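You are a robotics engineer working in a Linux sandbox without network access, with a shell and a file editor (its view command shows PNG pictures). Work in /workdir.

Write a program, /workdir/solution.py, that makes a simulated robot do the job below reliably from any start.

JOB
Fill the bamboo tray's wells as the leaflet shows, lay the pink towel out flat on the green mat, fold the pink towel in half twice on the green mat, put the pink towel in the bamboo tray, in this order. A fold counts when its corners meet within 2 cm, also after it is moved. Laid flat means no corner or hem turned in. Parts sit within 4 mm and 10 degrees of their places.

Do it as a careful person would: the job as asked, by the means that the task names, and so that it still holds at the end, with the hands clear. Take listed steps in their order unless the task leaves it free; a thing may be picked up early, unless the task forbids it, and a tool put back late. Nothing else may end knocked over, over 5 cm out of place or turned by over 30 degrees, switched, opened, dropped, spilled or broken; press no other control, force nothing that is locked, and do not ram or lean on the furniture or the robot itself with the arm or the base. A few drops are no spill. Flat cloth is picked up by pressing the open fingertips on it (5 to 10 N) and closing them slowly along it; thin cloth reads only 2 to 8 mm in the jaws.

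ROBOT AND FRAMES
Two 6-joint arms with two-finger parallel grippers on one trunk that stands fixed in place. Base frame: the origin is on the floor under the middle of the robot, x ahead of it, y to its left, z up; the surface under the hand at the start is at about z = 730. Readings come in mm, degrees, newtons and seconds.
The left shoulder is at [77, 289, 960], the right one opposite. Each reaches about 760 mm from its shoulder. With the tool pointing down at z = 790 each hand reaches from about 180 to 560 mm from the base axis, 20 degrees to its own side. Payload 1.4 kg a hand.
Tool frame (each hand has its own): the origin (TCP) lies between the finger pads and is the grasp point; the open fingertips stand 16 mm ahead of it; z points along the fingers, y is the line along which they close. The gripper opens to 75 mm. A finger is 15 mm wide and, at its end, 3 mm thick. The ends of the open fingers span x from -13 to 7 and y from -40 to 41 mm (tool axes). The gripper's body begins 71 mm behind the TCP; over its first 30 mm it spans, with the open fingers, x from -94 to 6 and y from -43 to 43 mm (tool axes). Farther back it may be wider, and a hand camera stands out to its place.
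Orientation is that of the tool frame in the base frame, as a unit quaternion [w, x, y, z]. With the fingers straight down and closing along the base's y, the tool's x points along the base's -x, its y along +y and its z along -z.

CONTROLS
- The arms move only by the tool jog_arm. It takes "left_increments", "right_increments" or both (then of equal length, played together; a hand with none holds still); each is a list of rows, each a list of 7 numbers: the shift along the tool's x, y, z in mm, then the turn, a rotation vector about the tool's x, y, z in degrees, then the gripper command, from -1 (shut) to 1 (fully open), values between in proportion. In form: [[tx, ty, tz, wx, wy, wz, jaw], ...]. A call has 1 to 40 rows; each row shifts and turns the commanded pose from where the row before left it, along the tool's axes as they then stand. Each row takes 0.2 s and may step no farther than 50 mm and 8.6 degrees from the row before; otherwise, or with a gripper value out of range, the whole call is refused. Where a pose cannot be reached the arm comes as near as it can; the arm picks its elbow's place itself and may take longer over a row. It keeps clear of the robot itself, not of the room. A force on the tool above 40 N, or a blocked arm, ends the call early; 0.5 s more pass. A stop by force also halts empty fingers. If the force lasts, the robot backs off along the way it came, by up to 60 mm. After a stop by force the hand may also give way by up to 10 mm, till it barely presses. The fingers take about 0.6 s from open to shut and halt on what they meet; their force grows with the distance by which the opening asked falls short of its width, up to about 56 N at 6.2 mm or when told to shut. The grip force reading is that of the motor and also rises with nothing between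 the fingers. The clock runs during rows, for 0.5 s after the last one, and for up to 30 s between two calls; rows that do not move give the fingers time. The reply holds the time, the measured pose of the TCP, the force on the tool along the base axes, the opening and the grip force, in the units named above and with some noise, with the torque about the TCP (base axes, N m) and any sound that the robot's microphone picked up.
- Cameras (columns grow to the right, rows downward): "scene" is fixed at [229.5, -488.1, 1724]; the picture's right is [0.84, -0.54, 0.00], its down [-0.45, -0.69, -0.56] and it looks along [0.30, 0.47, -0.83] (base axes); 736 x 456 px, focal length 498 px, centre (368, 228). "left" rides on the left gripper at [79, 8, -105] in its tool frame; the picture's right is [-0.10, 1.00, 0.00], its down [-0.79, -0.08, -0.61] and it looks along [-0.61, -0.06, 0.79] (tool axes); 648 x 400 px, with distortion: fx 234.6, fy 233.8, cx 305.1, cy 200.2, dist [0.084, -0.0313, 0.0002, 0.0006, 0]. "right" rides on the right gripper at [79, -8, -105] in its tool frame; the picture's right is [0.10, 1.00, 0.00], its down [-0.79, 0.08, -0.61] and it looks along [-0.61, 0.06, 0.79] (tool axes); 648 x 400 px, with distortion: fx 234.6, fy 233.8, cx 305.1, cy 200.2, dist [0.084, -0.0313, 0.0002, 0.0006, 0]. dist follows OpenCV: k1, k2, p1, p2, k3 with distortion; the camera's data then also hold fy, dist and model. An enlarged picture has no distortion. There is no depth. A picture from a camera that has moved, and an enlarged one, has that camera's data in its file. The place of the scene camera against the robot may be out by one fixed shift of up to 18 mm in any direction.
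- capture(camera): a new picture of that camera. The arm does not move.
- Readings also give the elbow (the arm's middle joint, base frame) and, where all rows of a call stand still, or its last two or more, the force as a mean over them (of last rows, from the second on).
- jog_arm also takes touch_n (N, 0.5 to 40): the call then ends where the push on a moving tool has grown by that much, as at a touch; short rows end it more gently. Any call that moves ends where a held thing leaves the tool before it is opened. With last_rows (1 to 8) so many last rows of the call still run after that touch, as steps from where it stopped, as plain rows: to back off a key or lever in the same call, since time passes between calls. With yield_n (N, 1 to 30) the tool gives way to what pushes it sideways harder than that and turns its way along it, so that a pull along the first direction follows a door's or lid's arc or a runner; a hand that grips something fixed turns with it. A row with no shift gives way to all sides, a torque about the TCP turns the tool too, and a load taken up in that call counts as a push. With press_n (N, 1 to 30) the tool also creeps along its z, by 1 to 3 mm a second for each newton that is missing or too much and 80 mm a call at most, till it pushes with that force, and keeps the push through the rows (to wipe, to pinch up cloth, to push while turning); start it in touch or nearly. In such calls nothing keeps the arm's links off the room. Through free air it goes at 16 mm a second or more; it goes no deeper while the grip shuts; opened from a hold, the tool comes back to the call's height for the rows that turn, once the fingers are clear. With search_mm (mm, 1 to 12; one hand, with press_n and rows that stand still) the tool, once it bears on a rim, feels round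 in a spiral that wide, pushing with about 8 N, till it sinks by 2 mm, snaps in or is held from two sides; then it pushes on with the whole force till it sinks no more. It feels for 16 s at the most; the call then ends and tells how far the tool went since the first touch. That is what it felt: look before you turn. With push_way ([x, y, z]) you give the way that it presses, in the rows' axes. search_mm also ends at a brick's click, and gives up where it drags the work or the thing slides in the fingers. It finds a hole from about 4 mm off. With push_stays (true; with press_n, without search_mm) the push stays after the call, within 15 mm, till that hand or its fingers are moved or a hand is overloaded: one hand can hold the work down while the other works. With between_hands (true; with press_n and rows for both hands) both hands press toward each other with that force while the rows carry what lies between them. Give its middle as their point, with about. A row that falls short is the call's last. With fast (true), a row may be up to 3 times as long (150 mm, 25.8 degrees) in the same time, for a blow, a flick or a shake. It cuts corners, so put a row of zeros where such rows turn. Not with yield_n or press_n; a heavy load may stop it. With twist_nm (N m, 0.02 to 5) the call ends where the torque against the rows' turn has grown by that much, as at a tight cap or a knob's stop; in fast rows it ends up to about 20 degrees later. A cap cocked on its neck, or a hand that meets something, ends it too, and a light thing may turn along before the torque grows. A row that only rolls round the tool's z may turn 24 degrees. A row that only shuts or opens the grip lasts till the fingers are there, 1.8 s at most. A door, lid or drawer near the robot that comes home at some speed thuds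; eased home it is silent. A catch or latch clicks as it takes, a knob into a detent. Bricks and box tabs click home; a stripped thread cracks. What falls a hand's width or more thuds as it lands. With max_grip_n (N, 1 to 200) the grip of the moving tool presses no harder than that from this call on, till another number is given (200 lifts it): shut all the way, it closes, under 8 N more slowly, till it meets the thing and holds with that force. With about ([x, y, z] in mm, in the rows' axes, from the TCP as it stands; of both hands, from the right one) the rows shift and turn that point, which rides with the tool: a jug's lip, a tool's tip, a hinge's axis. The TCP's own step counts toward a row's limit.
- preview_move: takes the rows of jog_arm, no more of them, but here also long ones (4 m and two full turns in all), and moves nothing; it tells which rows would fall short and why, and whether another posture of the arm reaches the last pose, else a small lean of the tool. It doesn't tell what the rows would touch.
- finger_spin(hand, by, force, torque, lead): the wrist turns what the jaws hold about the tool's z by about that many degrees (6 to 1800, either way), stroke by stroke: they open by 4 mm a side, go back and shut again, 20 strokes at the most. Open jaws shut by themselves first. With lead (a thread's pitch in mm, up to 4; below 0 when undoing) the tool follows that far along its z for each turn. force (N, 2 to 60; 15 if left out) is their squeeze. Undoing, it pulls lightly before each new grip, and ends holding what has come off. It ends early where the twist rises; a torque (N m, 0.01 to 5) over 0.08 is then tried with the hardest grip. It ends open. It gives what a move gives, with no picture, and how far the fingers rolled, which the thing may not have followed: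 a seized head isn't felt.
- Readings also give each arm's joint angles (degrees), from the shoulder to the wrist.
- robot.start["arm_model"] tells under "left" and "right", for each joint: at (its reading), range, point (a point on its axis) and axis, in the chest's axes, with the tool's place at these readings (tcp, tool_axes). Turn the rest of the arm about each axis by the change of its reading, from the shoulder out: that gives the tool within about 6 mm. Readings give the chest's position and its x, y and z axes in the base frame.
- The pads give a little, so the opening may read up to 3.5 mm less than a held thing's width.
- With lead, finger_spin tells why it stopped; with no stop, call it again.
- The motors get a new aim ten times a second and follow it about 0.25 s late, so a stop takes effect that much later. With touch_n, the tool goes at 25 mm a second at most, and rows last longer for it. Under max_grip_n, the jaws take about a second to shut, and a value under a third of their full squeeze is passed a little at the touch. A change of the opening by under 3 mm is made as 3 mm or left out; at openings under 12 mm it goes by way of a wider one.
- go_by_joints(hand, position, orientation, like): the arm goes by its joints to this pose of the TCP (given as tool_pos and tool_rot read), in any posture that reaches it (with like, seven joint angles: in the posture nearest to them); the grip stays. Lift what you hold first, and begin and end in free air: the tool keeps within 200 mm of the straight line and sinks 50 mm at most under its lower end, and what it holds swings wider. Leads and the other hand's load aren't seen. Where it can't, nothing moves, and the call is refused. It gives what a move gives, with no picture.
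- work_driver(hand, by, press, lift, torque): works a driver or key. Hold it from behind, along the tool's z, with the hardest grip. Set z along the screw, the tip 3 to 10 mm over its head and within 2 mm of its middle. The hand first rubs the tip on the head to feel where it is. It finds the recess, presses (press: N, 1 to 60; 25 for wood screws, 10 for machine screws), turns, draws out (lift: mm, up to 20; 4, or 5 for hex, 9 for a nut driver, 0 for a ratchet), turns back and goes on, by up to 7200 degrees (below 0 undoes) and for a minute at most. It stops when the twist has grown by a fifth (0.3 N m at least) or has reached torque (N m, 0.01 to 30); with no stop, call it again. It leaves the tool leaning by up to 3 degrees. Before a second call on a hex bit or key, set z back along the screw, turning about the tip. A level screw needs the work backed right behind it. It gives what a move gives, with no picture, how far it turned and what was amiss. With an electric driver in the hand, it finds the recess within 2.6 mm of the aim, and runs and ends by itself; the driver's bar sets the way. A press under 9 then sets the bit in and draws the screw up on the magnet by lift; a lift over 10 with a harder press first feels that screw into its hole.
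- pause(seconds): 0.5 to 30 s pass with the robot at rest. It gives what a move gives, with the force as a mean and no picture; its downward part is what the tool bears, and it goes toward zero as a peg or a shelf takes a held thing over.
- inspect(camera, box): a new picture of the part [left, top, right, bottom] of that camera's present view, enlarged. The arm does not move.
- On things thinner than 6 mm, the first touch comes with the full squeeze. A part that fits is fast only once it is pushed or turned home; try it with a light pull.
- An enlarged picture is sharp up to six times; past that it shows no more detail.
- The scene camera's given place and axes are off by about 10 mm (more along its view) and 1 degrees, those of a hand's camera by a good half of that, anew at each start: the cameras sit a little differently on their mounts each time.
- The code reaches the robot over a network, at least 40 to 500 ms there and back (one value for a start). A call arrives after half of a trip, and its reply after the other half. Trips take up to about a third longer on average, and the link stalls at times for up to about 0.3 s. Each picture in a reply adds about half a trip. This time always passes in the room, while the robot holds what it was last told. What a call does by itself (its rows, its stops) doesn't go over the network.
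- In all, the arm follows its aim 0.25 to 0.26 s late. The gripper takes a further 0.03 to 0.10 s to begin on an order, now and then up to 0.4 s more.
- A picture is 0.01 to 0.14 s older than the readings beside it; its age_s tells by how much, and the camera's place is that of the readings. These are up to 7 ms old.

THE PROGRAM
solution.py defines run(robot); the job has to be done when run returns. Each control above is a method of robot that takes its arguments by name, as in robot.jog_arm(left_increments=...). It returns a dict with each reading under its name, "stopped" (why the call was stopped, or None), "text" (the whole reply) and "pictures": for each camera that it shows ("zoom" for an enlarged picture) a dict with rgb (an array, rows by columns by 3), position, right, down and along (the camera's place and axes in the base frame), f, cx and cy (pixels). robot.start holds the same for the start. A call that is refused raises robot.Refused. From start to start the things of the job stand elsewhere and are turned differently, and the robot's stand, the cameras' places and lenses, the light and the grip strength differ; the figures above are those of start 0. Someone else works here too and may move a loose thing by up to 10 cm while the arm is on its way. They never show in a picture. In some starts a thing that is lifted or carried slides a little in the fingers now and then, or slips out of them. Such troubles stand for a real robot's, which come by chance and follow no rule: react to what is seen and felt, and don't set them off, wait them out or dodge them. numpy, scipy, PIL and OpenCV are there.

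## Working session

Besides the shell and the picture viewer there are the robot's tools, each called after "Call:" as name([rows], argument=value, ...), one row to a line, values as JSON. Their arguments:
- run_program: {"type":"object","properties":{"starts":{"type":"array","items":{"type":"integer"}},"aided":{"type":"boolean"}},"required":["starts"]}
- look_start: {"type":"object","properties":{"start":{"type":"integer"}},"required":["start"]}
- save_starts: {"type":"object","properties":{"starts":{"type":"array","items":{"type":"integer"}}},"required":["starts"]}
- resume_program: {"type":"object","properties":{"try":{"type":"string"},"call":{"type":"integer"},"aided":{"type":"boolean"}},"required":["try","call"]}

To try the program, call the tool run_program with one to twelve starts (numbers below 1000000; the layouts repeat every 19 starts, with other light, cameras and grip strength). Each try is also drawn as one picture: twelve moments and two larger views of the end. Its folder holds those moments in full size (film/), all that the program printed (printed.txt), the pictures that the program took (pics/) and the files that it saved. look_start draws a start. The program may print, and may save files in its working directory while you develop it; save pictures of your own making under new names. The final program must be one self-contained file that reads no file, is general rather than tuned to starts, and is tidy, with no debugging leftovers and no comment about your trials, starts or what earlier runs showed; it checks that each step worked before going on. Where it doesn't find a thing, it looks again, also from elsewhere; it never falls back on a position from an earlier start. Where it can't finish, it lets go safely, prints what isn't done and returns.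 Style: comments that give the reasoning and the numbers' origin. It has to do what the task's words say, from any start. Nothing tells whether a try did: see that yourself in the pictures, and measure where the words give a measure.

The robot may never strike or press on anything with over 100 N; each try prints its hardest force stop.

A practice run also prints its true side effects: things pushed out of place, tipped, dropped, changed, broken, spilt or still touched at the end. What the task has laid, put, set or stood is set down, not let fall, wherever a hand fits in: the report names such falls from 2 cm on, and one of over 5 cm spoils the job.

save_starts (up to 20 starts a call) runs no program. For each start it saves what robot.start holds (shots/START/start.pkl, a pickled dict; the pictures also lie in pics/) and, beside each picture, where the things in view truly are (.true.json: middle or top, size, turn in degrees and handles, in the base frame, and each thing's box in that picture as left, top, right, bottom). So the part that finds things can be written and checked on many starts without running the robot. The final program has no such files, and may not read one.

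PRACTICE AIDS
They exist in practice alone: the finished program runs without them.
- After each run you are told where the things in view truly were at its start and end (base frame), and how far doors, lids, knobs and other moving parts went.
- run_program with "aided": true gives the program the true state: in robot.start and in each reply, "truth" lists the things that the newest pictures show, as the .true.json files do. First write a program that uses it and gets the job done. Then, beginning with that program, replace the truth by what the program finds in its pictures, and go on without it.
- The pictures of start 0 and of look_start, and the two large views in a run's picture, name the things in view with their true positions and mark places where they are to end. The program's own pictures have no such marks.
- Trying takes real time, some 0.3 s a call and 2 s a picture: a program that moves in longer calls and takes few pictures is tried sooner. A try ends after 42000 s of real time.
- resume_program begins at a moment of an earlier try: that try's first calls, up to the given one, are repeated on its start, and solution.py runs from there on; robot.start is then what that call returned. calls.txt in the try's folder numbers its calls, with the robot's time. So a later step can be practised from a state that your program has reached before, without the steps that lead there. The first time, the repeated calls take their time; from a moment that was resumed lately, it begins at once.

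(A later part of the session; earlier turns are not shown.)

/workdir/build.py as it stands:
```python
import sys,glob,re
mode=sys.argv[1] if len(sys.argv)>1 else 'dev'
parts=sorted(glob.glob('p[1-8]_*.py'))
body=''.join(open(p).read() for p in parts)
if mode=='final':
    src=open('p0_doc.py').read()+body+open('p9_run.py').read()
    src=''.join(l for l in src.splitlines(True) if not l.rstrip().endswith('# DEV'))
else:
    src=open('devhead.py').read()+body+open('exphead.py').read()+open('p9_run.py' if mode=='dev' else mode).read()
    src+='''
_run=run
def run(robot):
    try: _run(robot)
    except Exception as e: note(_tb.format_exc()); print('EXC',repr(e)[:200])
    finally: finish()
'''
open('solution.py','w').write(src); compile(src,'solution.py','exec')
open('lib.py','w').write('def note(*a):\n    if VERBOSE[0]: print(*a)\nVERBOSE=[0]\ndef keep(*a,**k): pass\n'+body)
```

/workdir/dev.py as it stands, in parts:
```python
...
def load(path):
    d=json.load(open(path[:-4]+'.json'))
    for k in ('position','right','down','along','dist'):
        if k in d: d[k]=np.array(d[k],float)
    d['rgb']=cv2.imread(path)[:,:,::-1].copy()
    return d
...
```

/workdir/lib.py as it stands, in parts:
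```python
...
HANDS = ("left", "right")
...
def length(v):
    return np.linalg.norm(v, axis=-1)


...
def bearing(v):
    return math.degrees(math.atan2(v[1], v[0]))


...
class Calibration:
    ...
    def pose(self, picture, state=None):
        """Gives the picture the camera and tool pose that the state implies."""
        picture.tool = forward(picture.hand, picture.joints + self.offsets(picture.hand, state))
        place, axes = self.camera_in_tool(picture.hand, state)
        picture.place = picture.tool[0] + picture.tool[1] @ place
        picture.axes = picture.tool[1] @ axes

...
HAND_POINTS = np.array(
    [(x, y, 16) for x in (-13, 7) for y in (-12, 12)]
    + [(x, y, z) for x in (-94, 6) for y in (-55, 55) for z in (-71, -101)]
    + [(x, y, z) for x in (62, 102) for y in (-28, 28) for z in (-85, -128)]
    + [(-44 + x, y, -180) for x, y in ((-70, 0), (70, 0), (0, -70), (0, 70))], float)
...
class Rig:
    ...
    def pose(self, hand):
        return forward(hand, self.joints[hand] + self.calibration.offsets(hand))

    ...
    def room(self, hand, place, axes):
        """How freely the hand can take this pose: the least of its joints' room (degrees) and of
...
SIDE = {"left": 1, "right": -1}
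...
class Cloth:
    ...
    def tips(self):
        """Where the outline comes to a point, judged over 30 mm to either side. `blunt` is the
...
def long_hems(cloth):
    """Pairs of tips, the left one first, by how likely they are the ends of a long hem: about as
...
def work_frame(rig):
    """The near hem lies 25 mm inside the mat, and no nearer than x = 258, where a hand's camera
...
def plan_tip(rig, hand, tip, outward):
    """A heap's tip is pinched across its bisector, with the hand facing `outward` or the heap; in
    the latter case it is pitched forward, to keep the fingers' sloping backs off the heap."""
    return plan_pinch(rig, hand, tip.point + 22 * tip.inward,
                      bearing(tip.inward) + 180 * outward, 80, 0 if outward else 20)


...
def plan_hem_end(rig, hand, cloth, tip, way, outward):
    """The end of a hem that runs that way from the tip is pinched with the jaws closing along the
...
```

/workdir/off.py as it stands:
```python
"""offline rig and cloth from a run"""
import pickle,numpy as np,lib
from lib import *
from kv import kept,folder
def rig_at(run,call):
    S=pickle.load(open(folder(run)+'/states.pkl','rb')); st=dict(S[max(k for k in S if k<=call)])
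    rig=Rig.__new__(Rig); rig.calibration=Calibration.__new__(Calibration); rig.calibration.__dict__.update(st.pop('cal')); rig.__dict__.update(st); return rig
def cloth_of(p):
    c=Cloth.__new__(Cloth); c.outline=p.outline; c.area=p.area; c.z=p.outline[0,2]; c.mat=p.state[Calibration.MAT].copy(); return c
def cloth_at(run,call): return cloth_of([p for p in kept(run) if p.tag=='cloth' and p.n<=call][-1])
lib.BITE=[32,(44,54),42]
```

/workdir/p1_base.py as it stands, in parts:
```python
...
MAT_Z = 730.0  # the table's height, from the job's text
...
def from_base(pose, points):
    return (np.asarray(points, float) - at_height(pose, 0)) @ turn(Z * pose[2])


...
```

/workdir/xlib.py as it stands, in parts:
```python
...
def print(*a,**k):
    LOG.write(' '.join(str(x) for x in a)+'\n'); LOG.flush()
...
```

View /workdir/v/b.png

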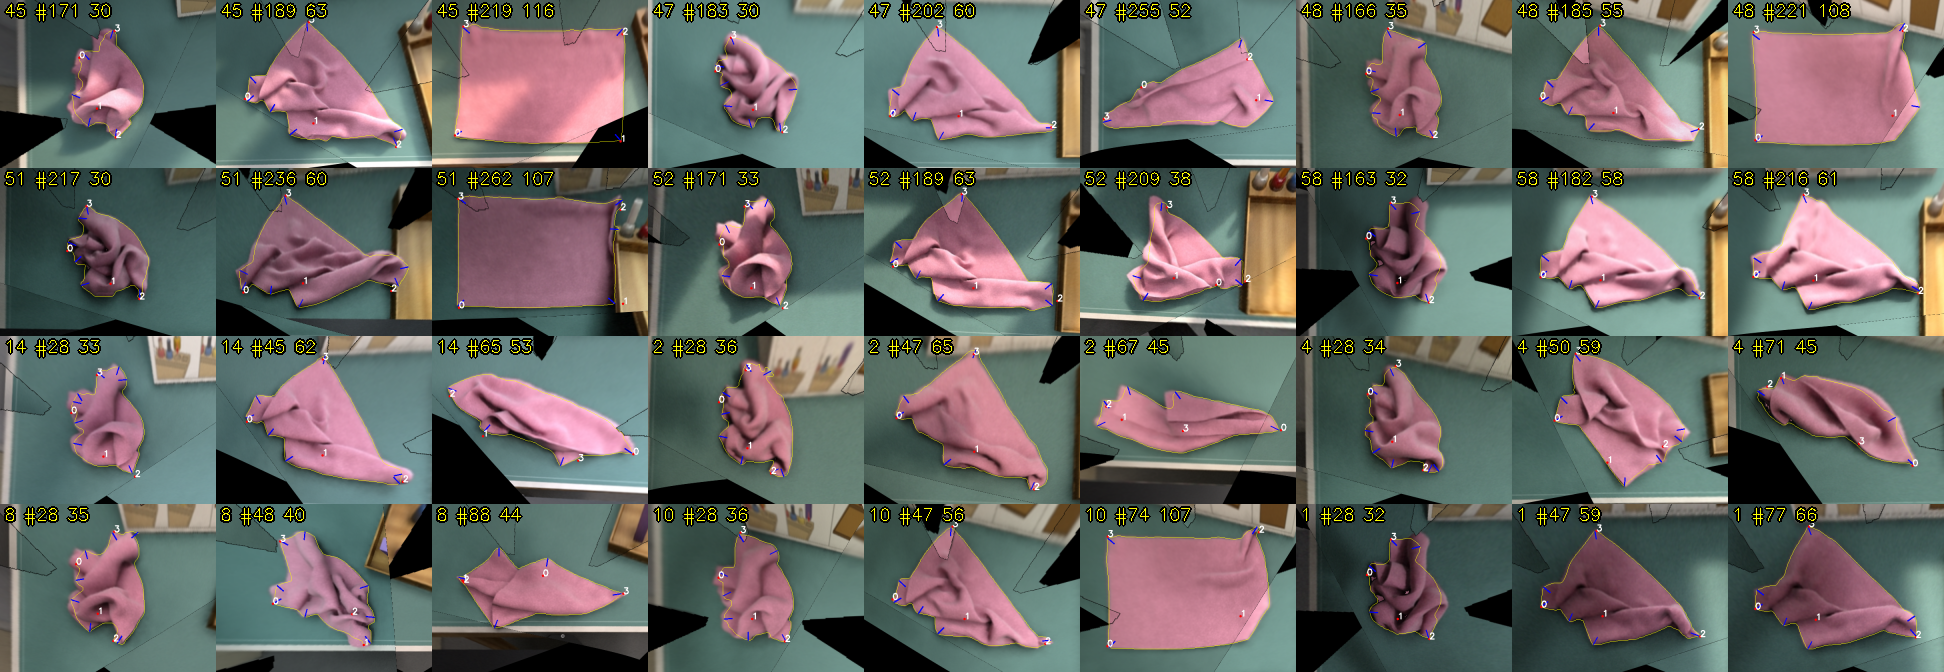

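```bash
cd /workdir && cat > t62.py <<'E'
from off import *
import sys
np.set_printoptions(suppress=True,precision=0,linewidth=200)
for run,call in (('103_start14',45),('103_start2',47),('103_start10',74),('102_start52',189),('102_start58',182),('102_start48',221),('103_start8',200)):
    rig=rig_at(run,call); c=cloth_at(run,call); work=work_frame(rig)
    print(run,'area',c.area//1000,'leaflet',rig.leaflet,'tray',rig.calibration.tray,'work',work)
    for score,*tips in long_hems(c)[:3]:
        way=tips[0].point-tips[1].point; outward=np.cross(way,c.outline.mean(0)-tips[1].point)[2]>0
        plans=[plan_hem_end(rig,h,c,t,-SIDE[h]*way,outward) for h,t in zip(HANDS,tips)]
        L=rig.leaflet; rig.leaflet=None
        p2=[plan_hem_end(rig,h,c,t,-SIDE[h]*way,outward).cost for h,t in zip(HANDS,tips)]; rig.leaflet=L
        print('  ',round(score),tips[0].point[:2],tips[1].point[:2],'len',round(length(way)),'brg',round(bearing(way)),outward,[p.cost for p in plans],'no leaflet',p2,'tip',[[plan_tip(rig,h,t,o).cost for o in (0,1)] for h,t in zip(HANDS,tips)])
E
python build.py exp_lay.py; python t62.py; ./lg 103_start10 'stop|SPREAD|PAIR|PINCH.*shut|SPAN' 220 | grep -i -B6 -A1 "stop" | tail -16; sed -n '/^def find_leaflet/,/^def /p' p2_see.py; grep -n LEAFLET_HALF p[12]*.py
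```

```text
103_start14 area 61 leaflet [620.  10.   4.] tray [ 396. -174.  -93.] work [260. 190.  -3.]
   9 [607. 210.] [289.  24.] len 368 brg 30 True [inf, 0.0] no leaflet [0.0, 0.0] tip [[inf, inf], [0.0, 36.0]]
   -6 [607. 210.] [311.  18.] len 353 brg 33 True [inf, 0.0] no leaflet [0.0, 0.0] tip [[inf, inf], [15.0, 17.0]]
   -68 [453. 407.] [289.  24.] len 416 brg 67 False [0.0, 10.0] no leaflet [0.0, 10.0] tip [[0.0, 0.0], [0.0, 36.0]]
103_start2 area 65 leaflet [ 610. -145.    4.] tray [ 398. -368.  -92.] work [258. 145.  -2.]
   -57 [608. -17.] [ 259. -155.] len 375 brg 22 True [inf, 0.0] no leaflet [25.0, 0.0] tip [[inf, inf], [20.0, 6.0]]
   -60 [442. 181.] [ 259. -155.] len 382 brg 61 False [0.0, 15.0] no leaflet [0.0, 15.0] tip [[0.0, 18.0], [20.0, 6.0]]
   -93 [442. 181.] [608. -17.] len 258 brg 130 True [0.0, inf] no leaflet [0.0, 15.0] tip [[0.0, 18.0], [inf, inf]]
103_start10 area 107 leaflet [590.  95. -14.] tray [ 359. -252.  -89.] work [258. 145.   1.]
   -16 [535. 353.] [565. -19.] len 373 brg 95 True [0.0, inf] no leaflet [0.0, 10.0] tip [[18.0, 0.0], [inf, inf]]
   -36 [535. 353.] [264. 350.] len 272 brg 1 False [0.0, inf] no leaflet [0.0, inf] tip [[18.0, 0.0], [inf, inf]]
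   -395 [264. 350.] [565. -19.] len 476 brg 129 True [0.0, inf] no leaflet [0.0, 10.0] tip [[6.0, 6.0], [inf, inf]]
102_start52 area 63 leaflet [620.  15.   4.] tray [ 396. -174.  -93.] work [260. 190.  -3.]
   -20 [580. 168.] [301. -56.] len 358 brg 39 True [5.0, inf] no leaflet [0.0, inf] tip [[57.0, 15.0], [18.0, inf]]
   -54 [580. 168.] [355. -54.] len 316 brg 45 True [5.0, inf] no leaflet [0.0, inf] tip [[57.0, 15.0], [18.0, inf]]
   -70 [408. 347.] [301. -56.] len 417 brg 75 False [0.0, inf] no leaflet [0.0, inf] tip [[0.0, 0.0], [18.0, inf]]
102_start58 area 58 leaflet [595. 110.   2.] tray [ 342. -154.  -90.] work [258. 200.   0.]
   7 [541. 236.] [291. -33.] len 367 brg 47 True [0.0, inf] no leaflet [0.0, inf] tip [[36.0, 5.0], [6.0, 83.0]]
   -69 [339. 362.] [291. -33.] len 398 brg 83 False [0.0, 38.0] no leaflet [0.0, 38.0] tip [[0.0, 6.0], [6.0, 83.0]]
   -86 [339. 362.] [541. 236.] len 237 brg 148 True [0.0, inf] no leaflet [0.0, inf] tip [[0.0, 6.0], [inf, inf]]
102_start48 area 108 leaflet [590.  90. -14.] tray [ 358. -251.  -89.] work [258. 145.   1.]
   11 [550. 366.] [576. -13.] len 380 brg 94 True [0.0, inf] no leaflet [0.0, 15.0] tip [[18.0, 0.0], [inf, inf]]
   -27 [550. 366.] [282. 357.] len 268 brg 2 False [0.0, inf] no leaflet [0.0, inf] tip [[18.0, 0.0], [inf, inf]]
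   -50 [282. 357.] [369. -51.] len 417 brg 102 False [5.0, 0.0] no leaflet [5.0, 0.0] tip [[0.0, 5.0], [0.0, 12.0]]
103_start8 area 88 leaflet [695.  75.   0.] tray [ 498. -110.  161.] work [287. 330.   0.]
   28 [536. 581.] [551. 164.] len 418 brg 92 True [0.0, inf] no leaflet [0.0, inf] tip [[55.0, 15.0], [inf, inf]]
   -95 [304. 319.] [551. 164.] len 292 brg 148 False [0.0, inf] no leaflet [0.0, inf] tip [[0.0, 24.0], [inf, inf]]
   -112 [536. 581.] [320. 581.] len 216 brg 0 False [15.0, inf] no leaflet [15.0, inf] tip [[55.0, 15.0], [inf, inf]]
#494 939s   jog 18  r [280.3, 35.0, 843.4] F[-2.1, -3.1, 0.4] w75.0 g0.1 ['stops so far: 1, the hardest at 63 N']
#496 941s   jog 6  r [276.5, 40.6, 767.4] F[0.0, -0.4, 1.1] w34.9 g0.1 ['stops so far: 1, the hardest at 63 N']
#497 942s   jog 1  r [276.3, 42.5, 764.9] F[-1.6, -1.2, 1.0] w34.9 g0.1 ['stops so far: 1, the hardest at 63 N']
#498 944s   jog 8 {'press_n': 8, 'push_way': [0.09, 0.003, 0.996]} r [276.0, 43.3, 751.9] F[1.3, -1.7, 11.5] w34.8 g0.1 ['stops so far: 1, the hardest at 63 N']
#499 946s   jog 8 {'press_n': 8, 'push_way': [0.09, -0.001, 0.996]} r [276.1, 43.4, 752.2] F[1.7, -1.6, 8.8] w34.8 g0.0 ['stops so far: 1, the hardest at 63 N']
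#500 949s   jog 8 {'press_n': 8, 'push_way': [0.09, -0.003, 0.996]} r [275.9, 51.7, 752.1] F[-1.0, -2.2, 7.8] w4.0 g60.1 ['stops so far: 1, the hardest at 63 N']
#501 949s PINCH right shut [0.1 9.9 6.4] w 4.0  c1[-19. -14.  21.] c2[99. 46.  5.]
#501 949s SPREAD False 276.0
#502 951s   jog 6  l [311.7, 440.4, 793.0] F[-0.5, -0.2, -0.9] w2.9 g59.8 r [275.3, 48.8, 790.0] F[-0.6, 1.2, -2.4] w3.9 g60.2 ['stops so far: 1, the hardest at 63 N']
#503 956s   jog 21  l [525.8, 315.9, 1036.9] F[-5.1, -0.5, -2.8] w2.9 g60.1 r [520.4, -40.0, 1031.4] F[-4.8, -2.9, -2.4] w3.9 g60.0 ['stops so far: 1, the hardest at 63 N']
#503 956s SPAN hang 346.9 (2.9, 60.1, -0.5) (3.9, 60.0, -2.9)
#504 961s   jog 22  l [264.6, 308.3, 758.5] F[-0.7, 0.5, 0.9] w2.7 g60.5 r [278.0, -25.2, 762.6] F[-0.9, -2.1, 2.1] w3.8 g59.8 ['stops so far: 1, the hardest at 63 N']
#505 967s   jog 3  l [262.2, 309.8, 758.5] F[1.1, 0.6, -1.1] w39.8 g0.0 r [275.0, -35.5, 768.0] F[-1.2, -2.2, 4.5] w39.4 g0.1 ['stops so far: 1, the hardest at 63 N']
#506 970s   jog 12  l [263.0, 297.1, 817.5] F[0.8, 0.0, -1.1] w39.8 g0.1 r [271.5, -10.4, 817.5] F[2.5, 3.0, -0.2] w39.8 g0.0 ['stops so far: 1, the hardest at 63 N']
#507 972s   jog 5  l [263.9, 296.7, 891.5] F[0.2, -0.3, -0.7] w39.8 g0.1 r [270.0, -11.8, 891.1] F[1.0, 1.8, -1.0] w39.8 g0.1 ['stops so far: 1, the hardest at 63 N']
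#508 976s   jog 15  l [253.4, 397.2, 979.4] F[-0.5, 0.1, -1.7] w74.7 g0.1 r [241.7, -399.9, 973.3] F[1.6, -1.7, 0.9] w74.7 g0.0 ['stops so far: 1, the hardest at 63 N']
def find_leaflet(pictures):
    """The foot of the standing leaflet: mat before it, and beyond it (+u) paper instead."""
    mat, pale, wood, _ = TABLE.share(pictures, MAT_Z, (is_mat, is_pale, is_wood, is_pink))
    green = cv2.morphologyEx(mat, cv2.MORPH_CLOSE, np.ones((3, 3)))
    before_far_edge = ndimage.binary_fill_holes(cv2.dilate(green, np.ones((1, 110))) > 0.5)
    paper = (pale + 0.3 * wood - mat) * before_far_edge
    pose, score = TABLE.best_placement(
        [(green, lambda u, v: in_box(u + 17.5, v, 15, LEAFLET_HALF)),
         (paper.astype(np.float32), lambda u, v: in_box(u - 17.5, v, 15, LEAFLET_HALF))],
        230, range(-40, 41, 2))
    return pose if score > 0.5 * 120 * LEAFLET_HALF else None


def find_fingertips(pictures):
p2_see.py:202:LEAFLET_HALF = 210.0
p2_see.py:303:        [(green, lambda u, v: in_box(u + 17.5, v, 15, LEAFLET_HALF)),
p2_see.py:304:         (paper.astype(np.float32), lambda u, v: in_box(u - 17.5, v, 15, LEAFLET_HALF))],
p2_see.py:306:    return pose if score > 0.5 * 120 * LEAFLET_HALF else None
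```

```bash
cd /workdir; n=$(grep -n "stops so far" runs/103_start10/log.txt | head -1 | cut -d: -f1); sed -n "$((n-14)),$((n+4))p" runs/103_start10/log.txt | grep -v observe | cut -c1-330; python - <<'E'
import pickle,glob,json
for s in range(19):
    f=sorted(glob.glob(f'/workdir/shots/{s}/pics/*scene*.true.json'))
    if not f: continue
    T=json.load(open(f[0])); T=T if isinstance(T,list) else T.get('things',T)
    print(s,[(t['name'][:8],t.get('centre'),t.get('yaw'),t.get('size')) for t in T if 'leaflet' in t['name'] or ('towel' in t['name'])])
E
```

```text
#58 92s   jog 15  r [305.0, -37.1, 848.3] F[-2.2, -1.9, 0.6] w74.5 g0.1 
#59 92s shift [20  8] 2.8 0.7
#60 94s   jog 6  r [322.2, -31.3, 763.8] F[-3.1, -1.2, 1.3] w33.6 g0.1 
#61 96s   jog 8 {'press_n': 8, 'push_way': [0.258, 0.004, 0.966]} r [323.2, -30.0, 748.4] F[-1.1, 0.4, 10.1] w33.6 g0.1 
#62 98s   jog 8 {'press_n': 8, 'push_way': [0.259, -0.003, 0.966]} r [323.7, -30.1, 748.7] F[-1.1, 0.1, 8.8] w33.6 g0.0 
#62 98s PINCH right pressed [0.3 0.9 5.3] w 33.6  c2[  9. -19.   2.]
#63 101s   jog 8 {'press_n': 8, 'push_way': [0.259, -0.003, 0.966]} r [325.8, -28.9, 747.9] F[-2.5, -1.3, 9.2] w4.8 g60.1 
#64 101s PINCH right shut [2.4 2.2 4.6] w 4.8  c2[ 9. -0.  2.]
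#64 101s SPREAD True 326.0
#65 102s   jog 6  l [561.1, 174.9, 785.8] F[-0.3, -0.6, -1.6] w2.9 g60.1 r [328.3, -27.7, 789.5] F[0.8, 1.3, -2.2] w4.8 g59.9 
#66 108s   jog 24  l [225.3, 304.3, 1039.4] F[0.4, -3.0, 0.2] w2.7 g59.6 r [227.9, -33.6, 1036.9] F[1.3, 3.3, 2.0] w4.5 g58.0 
#66 108s SPAN hang 334.6 (2.7, 59.6, -3.0) (4.5, 58.0, 3.3)
#66 108s TOWEL hang [[236, 326, 762], [233, -51, 805], [241, -26, 1020], [237, 313, 1010]] 0.16 top 1035.0 sides [379, 216, 339, 248] [436, 417]
#67 114s   jog 32  l [524.4, 311.1, 761.4] F[2.5, -0.8, -1.5] w2.5 g59.7 r [515.4, -20.2, 761.3] F[-2.0, -0.4, 6.6] w3.9 g54.2 ['stops so far: 1, the hardest at 63 N', 'stopped in row 28 (right hand): the force on the tool passed its limit at 63 N (the readings are from after the stop); the commanded pose is now the measured one
#68 115s   jog 3  l [524.1, 309.9, 761.5] F[1.7, -0.4, -0.7] w43.6 g0.1 r [515.6, -21.5, 760.0] F[-1.5, -0.2, 6.2] w43.9 g0.1 ['stops so far: 1, the hardest at 63 N']
#69 118s   jog 8  l [514.7, 298.9, 821.1] F[0.0, 0.7, -1.5] w43.6 g0.1 r [471.3, -33.3, 785.5] F[2.4, 1.5, -1.6] w43.9 g0.0 ['stops so far: 1, the hardest at 63 N']
#70 119s   jog 6  l [513.6, 299.3, 895.4] F[0.7, -0.5, -2.0] w43.6 g0.0 r [478.3, -27.0, 872.2] F[0.4, -0.1, -2.6] w43.9 g0.1 ['stops so far: 1, the hardest at 63 N']
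#71 123s   jog 17  l [244.3, 209.4, 1034.3] F[1.3, 0.4, 1.7] w74.5 g0.1 r [242.9, -400.5, 981.0] F[1.7, -0.1, -1.6] w43.9 g0.0 ['stops so far: 1, the hardest at 63 N']
0 [('pink tow', [453.0, 241.0, 753.0], None, None)]
1 [('pink tow', [406.0, 389.0, 754.0], None, None), ('leaflet', [697.0, 117.0, 863.0], -89.0, [420.0, 193.0, 265.0])]
2 [('pink tow', [510.0, 143.0, 754.0], None, None)]
3 [('pink tow', [564.0, 188.0, 754.0], None, None)]
4 [('pink tow', [493.0, 240.0, 751.0], None, None)]
5 [('pink tow', [548.0, 156.0, 753.0], None, None)]
6 [('pink tow', [584.0, 148.0, 753.0], None, None)]
7 [('pink tow', [501.0, 299.0, 754.0], None, None)]
8 [('pink tow', [535.0, 327.0, 752.0], None, None)]
9 [('pink tow', [430.0, 200.0, 755.0], None, None)]
10 [('pink tow', [464.0, 267.0, 753.0], None, None), ('leaflet', [680.0, 59.0, 863.0], -105.0, [420.0, 193.0, 265.0])]
11 [('pink tow', [481.0, 290.0, 751.0], None, None)]
12 [('pink tow', [432.0, 149.0, 752.0], None, None), ('leaflet', [742.0, -97.0, 863.0], -78.0, [420.0, 193.0, 265.0])]
13 [('pink tow', [364.0, 247.0, 754.0], None, None), ('leaflet', [680.0, -93.0, 863.0], -82.0, [420.0, 193.0, 265.0])]
14 [('pink tow', [471.0, 362.0, 754.0], None, None)]
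15 [('pink tow', [484.0, 207.0, 755.0], None, None)]
16 [('pink tow', [381.0, 297.0, 754.0], None, None), ('leaflet', [719.0, 132.0, 863.0], -87.0, [420.0, 193.0, 265.0])]
17 [('pink tow', [507.0, 227.0, 752.0], None, None)]
18 [('pink tow', [319.0, 370.0, 753.0], None, None), ('leaflet', [703.0, 114.0, 863.0], -105.0, [420.0, 193.0, 265.0])]
```

```bash
cd /workdir && cat > t63.py <<'E'
from off import *
np.set_printoptions(suppress=True,precision=0,linewidth=200)
rig=rig_at('103_start10',67); print('leaflet',rig.leaflet,'MAT_Z',MAT_Z)
for h in HANDS:
    p,A=rig.pose(h); pts=p+HAND_POINTS@A.T
    print(h,p,'pitch',round(math.degrees(math.asin(-A[2,0]))),'roll',round(math.degrees(math.asin(A[2,1]))),'room',round(rig.room(h,p,A),1))
    print(' z',pts[:,2]-MAT_Z); u,v,z=from_base(rig.leaflet,pts).T; print(' leaflet gap',0.4*(z-MAT_Z)-u)
E
python t63.py; sed -n 1,144p p1_base.py
```

```text
leaflet [590.  95. -14.] MAT_Z 730.0
left [523. 319. 764.] pitch 14 roll 13 room 27.7
 z [ 19.  24.  14.  19. 112. 140. 136. 164.  87. 115. 111. 140.  93. 133. 105. 146.  83. 124.  95. 136. 231. 197. 199. 230.]
 leaflet gap [108. 118. 125. 135.  70.  87. 115. 131. 154. 170. 199. 215. 219. 243. 242. 266. 253. 276. 276. 299. 135. 252. 166. 222.]
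right [515.  -9. 769.] pitch 62 roll 9 room -12.7
 z [ 41.  45.  24.  28. 144. 158. 162. 176.  56.  70.  74.  88.  18.  37.  27.  46. -17.   2.  -8.  11. 220.  96. 147. 169.]
 leaflet gap [ 40.  50.  43.  53.  99. 129. 144. 174. 111. 141. 156. 186. 143. 186. 166. 208. 148. 191. 171. 213. 227. 244. 207. 264.]
import collections
import itertools
import math

import cv2
import numpy as np
from scipy import ndimage, stats
from scipy.sparse import csgraph

# ---------------------------------------------------------------------------------------------
# Geometry. Millimetres, degrees and newtons; base frame unless a name says otherwise.
# ---------------------------------------------------------------------------------------------

HANDS = ("left", "right")
X, Y, Z = np.eye(3)
MAT_Z = 730.0  # the table's height, from the job's text
TIP_AHEAD = 16.0  # the fingertips stand this far ahead of the TCP, from the job's text


class Trouble(Exception):
    """A step that cannot be finished; the text says why."""


def vec(*numbers):
    return np.array(numbers, float)


def length(v):
    return np.linalg.norm(v, axis=-1)


def unit(v):
    return v / (length(v)[..., None] + 1e-9)


def at_height(point, z):
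    return vec(point[0], point[1], z)


def bearing(v):
    return math.degrees(math.atan2(v[1], v[0]))


def toward(angle):
    return vec(math.cos(math.radians(angle)), math.sin(math.radians(angle)), 0)


def wrap(angle, period=360.0):
    return (angle + period / 2) % period - period / 2


def ramp(x, zero, one):
    """0 at `zero`, 1 at `one`, linear between and flat outside."""
    return np.clip((x - zero) / (one - zero), 0, 1)


def turn(rotation_vector):
    return cv2.Rodrigues(np.radians(np.asarray(rotation_vector, float)))[0]


def turn_vector(rotation):
    """Inverse of turn(), for turns of less than half a circle."""
    axis = (rotation - rotation.T)[[2, 0, 1], [1, 2, 0]] / 2
    return unit(axis) * math.degrees(math.atan2(length(axis), (np.trace(rotation) - 1) / 2))


def from_quaternion(q):
    angle = 2 * math.atan2(length(vec(*q[1:])), q[0])
    return turn(unit(vec(*q[1:])) * math.degrees(angle))


def attitude(heading, pitch=0.0, roll=0.0):
    """Tool axes with the fingers down and the hand's camera looking toward `heading`; then the
    fingertips are swung forward by `pitch` and toward the tool's +y by `roll`."""
    return turn(Z * heading) @ turn(Y * -pitch) @ turn(X * roll) @ np.diag([-1.0, 1.0, -1.0])


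def leaning(rotation, way, angle):
    """`rotation` with the fingertips swung by `angle` toward the level direction `way`."""
    return turn(np.cross(unit(at_height(way, 0)), Z) * angle) @ rotation


def to_base(pose, points):
    """Points given in a flat frame (x, y, yaw) on the table, in the base frame."""
    return np.asarray(points, float) @ turn(Z * pose[2]).T + at_height(pose, 0)


def from_base(pose, points):
    return (np.asarray(points, float) - at_height(pose, 0)) @ turn(Z * pose[2])


# ---------------------------------------------------------------------------------------------
# The arms. The links are the distances between the joint points of robot.start["arm_model"].
# ---------------------------------------------------------------------------------------------

ARM_BASE = {"left": vec(60, 300, 960), "right": vec(60, -300, 960)}
BEAM_FRONT, BEAM_TOP = 135.0, 900.0  # the beam that carries the arms
SHOULDER_OUT, UPPER_ARM, FOREARM, WRIST_LINK = 20.0, 264.0, vec(-60, 0, 245), 74.0
WRIST_TO_TCP = vec(44, 0, 166.2)
CAMERA_AT = {"left": vec(79, 8, -105), "right": vec(79, -8, -105)}
# The joints' ranges less a few degrees for the calibration offsets. The elbow is straight at 14
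# degrees and is kept well short of that, where the arm would be weak along its length.
JOINT_LOW = vec(-135, -80, 26, -85, -80, -113)
JOINT_HIGH = vec(135, 110, 160, 85, 80, 113)


def forward(hand, q):
    """The TCP's place and axes at these joint angles."""
    axes = turn(Z * q[0])
    place = ARM_BASE[hand] + axes[:, 0] * SHOULDER_OUT
    for angle, link in zip(q[1:4], (Z * UPPER_ARM, FOREARM, Z * WRIST_LINK)):
        axes = axes @ turn(Y * angle)
        place = place + axes @ link
    axes = axes @ turn(X * q[4]) @ turn(Z * q[5])
    return place + axes @ WRIST_TO_TCP, axes


def inverse(hand, place, axes):
    """Joint angles for a pose, elbow up; a pose too far away gives a straight elbow."""
    wrist = place - axes @ WRIST_TO_TCP - ARM_BASE[hand]
    yaw = bearing(wrist)
    m = turn(Z * -yaw) @ axes
    pitch = math.atan2(m[0, 2], m[2, 2]) % (2 * math.pi)
    out = math.hypot(wrist[0], wrist[1]) - SHOULDER_OUT - WRIST_LINK * math.sin(pitch)
    up = wrist[2] - WRIST_LINK * math.cos(pitch)
    forearm = math.hypot(FOREARM[0], FOREARM[2])
    bend = math.acos(max(-1, min(1, (out**2 + up**2 - UPPER_ARM**2 - forearm**2)
                                 / (2 * UPPER_ARM * forearm))))
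    shoulder = math.atan2(out, up) - math.atan2(forearm * math.sin(bend),
                                                UPPER_ARM + forearm * math.cos(bend))
    elbow = bend - math.atan2(FOREARM[0], FOREARM[2])
    side, roll = math.asin(max(-1, min(1, -m[1, 2]))), math.atan2(m[1, 0], m[1, 1])
    return vec(yaw, *np.degrees([shoulder, elbow, pitch - shoulder - elbow, side, roll]))


def joint_room(q):
    """Degrees to the nearest joint limit; below zero the pose is out of reach."""
    return float(np.minimum(q - JOINT_LOW, JOINT_HIGH - q).min())


def behind_beam(points, eye):
    """Whether the beam hides the points from a camera at `eye`."""
    part = np.clip((BEAM_TOP + 5 - points[..., 2]) / (eye[2] - points[..., 2]), 0, 1)
    return points[..., 0] + part * (eye[0] - points[..., 0]) < BEAM_FRONT + 12
```

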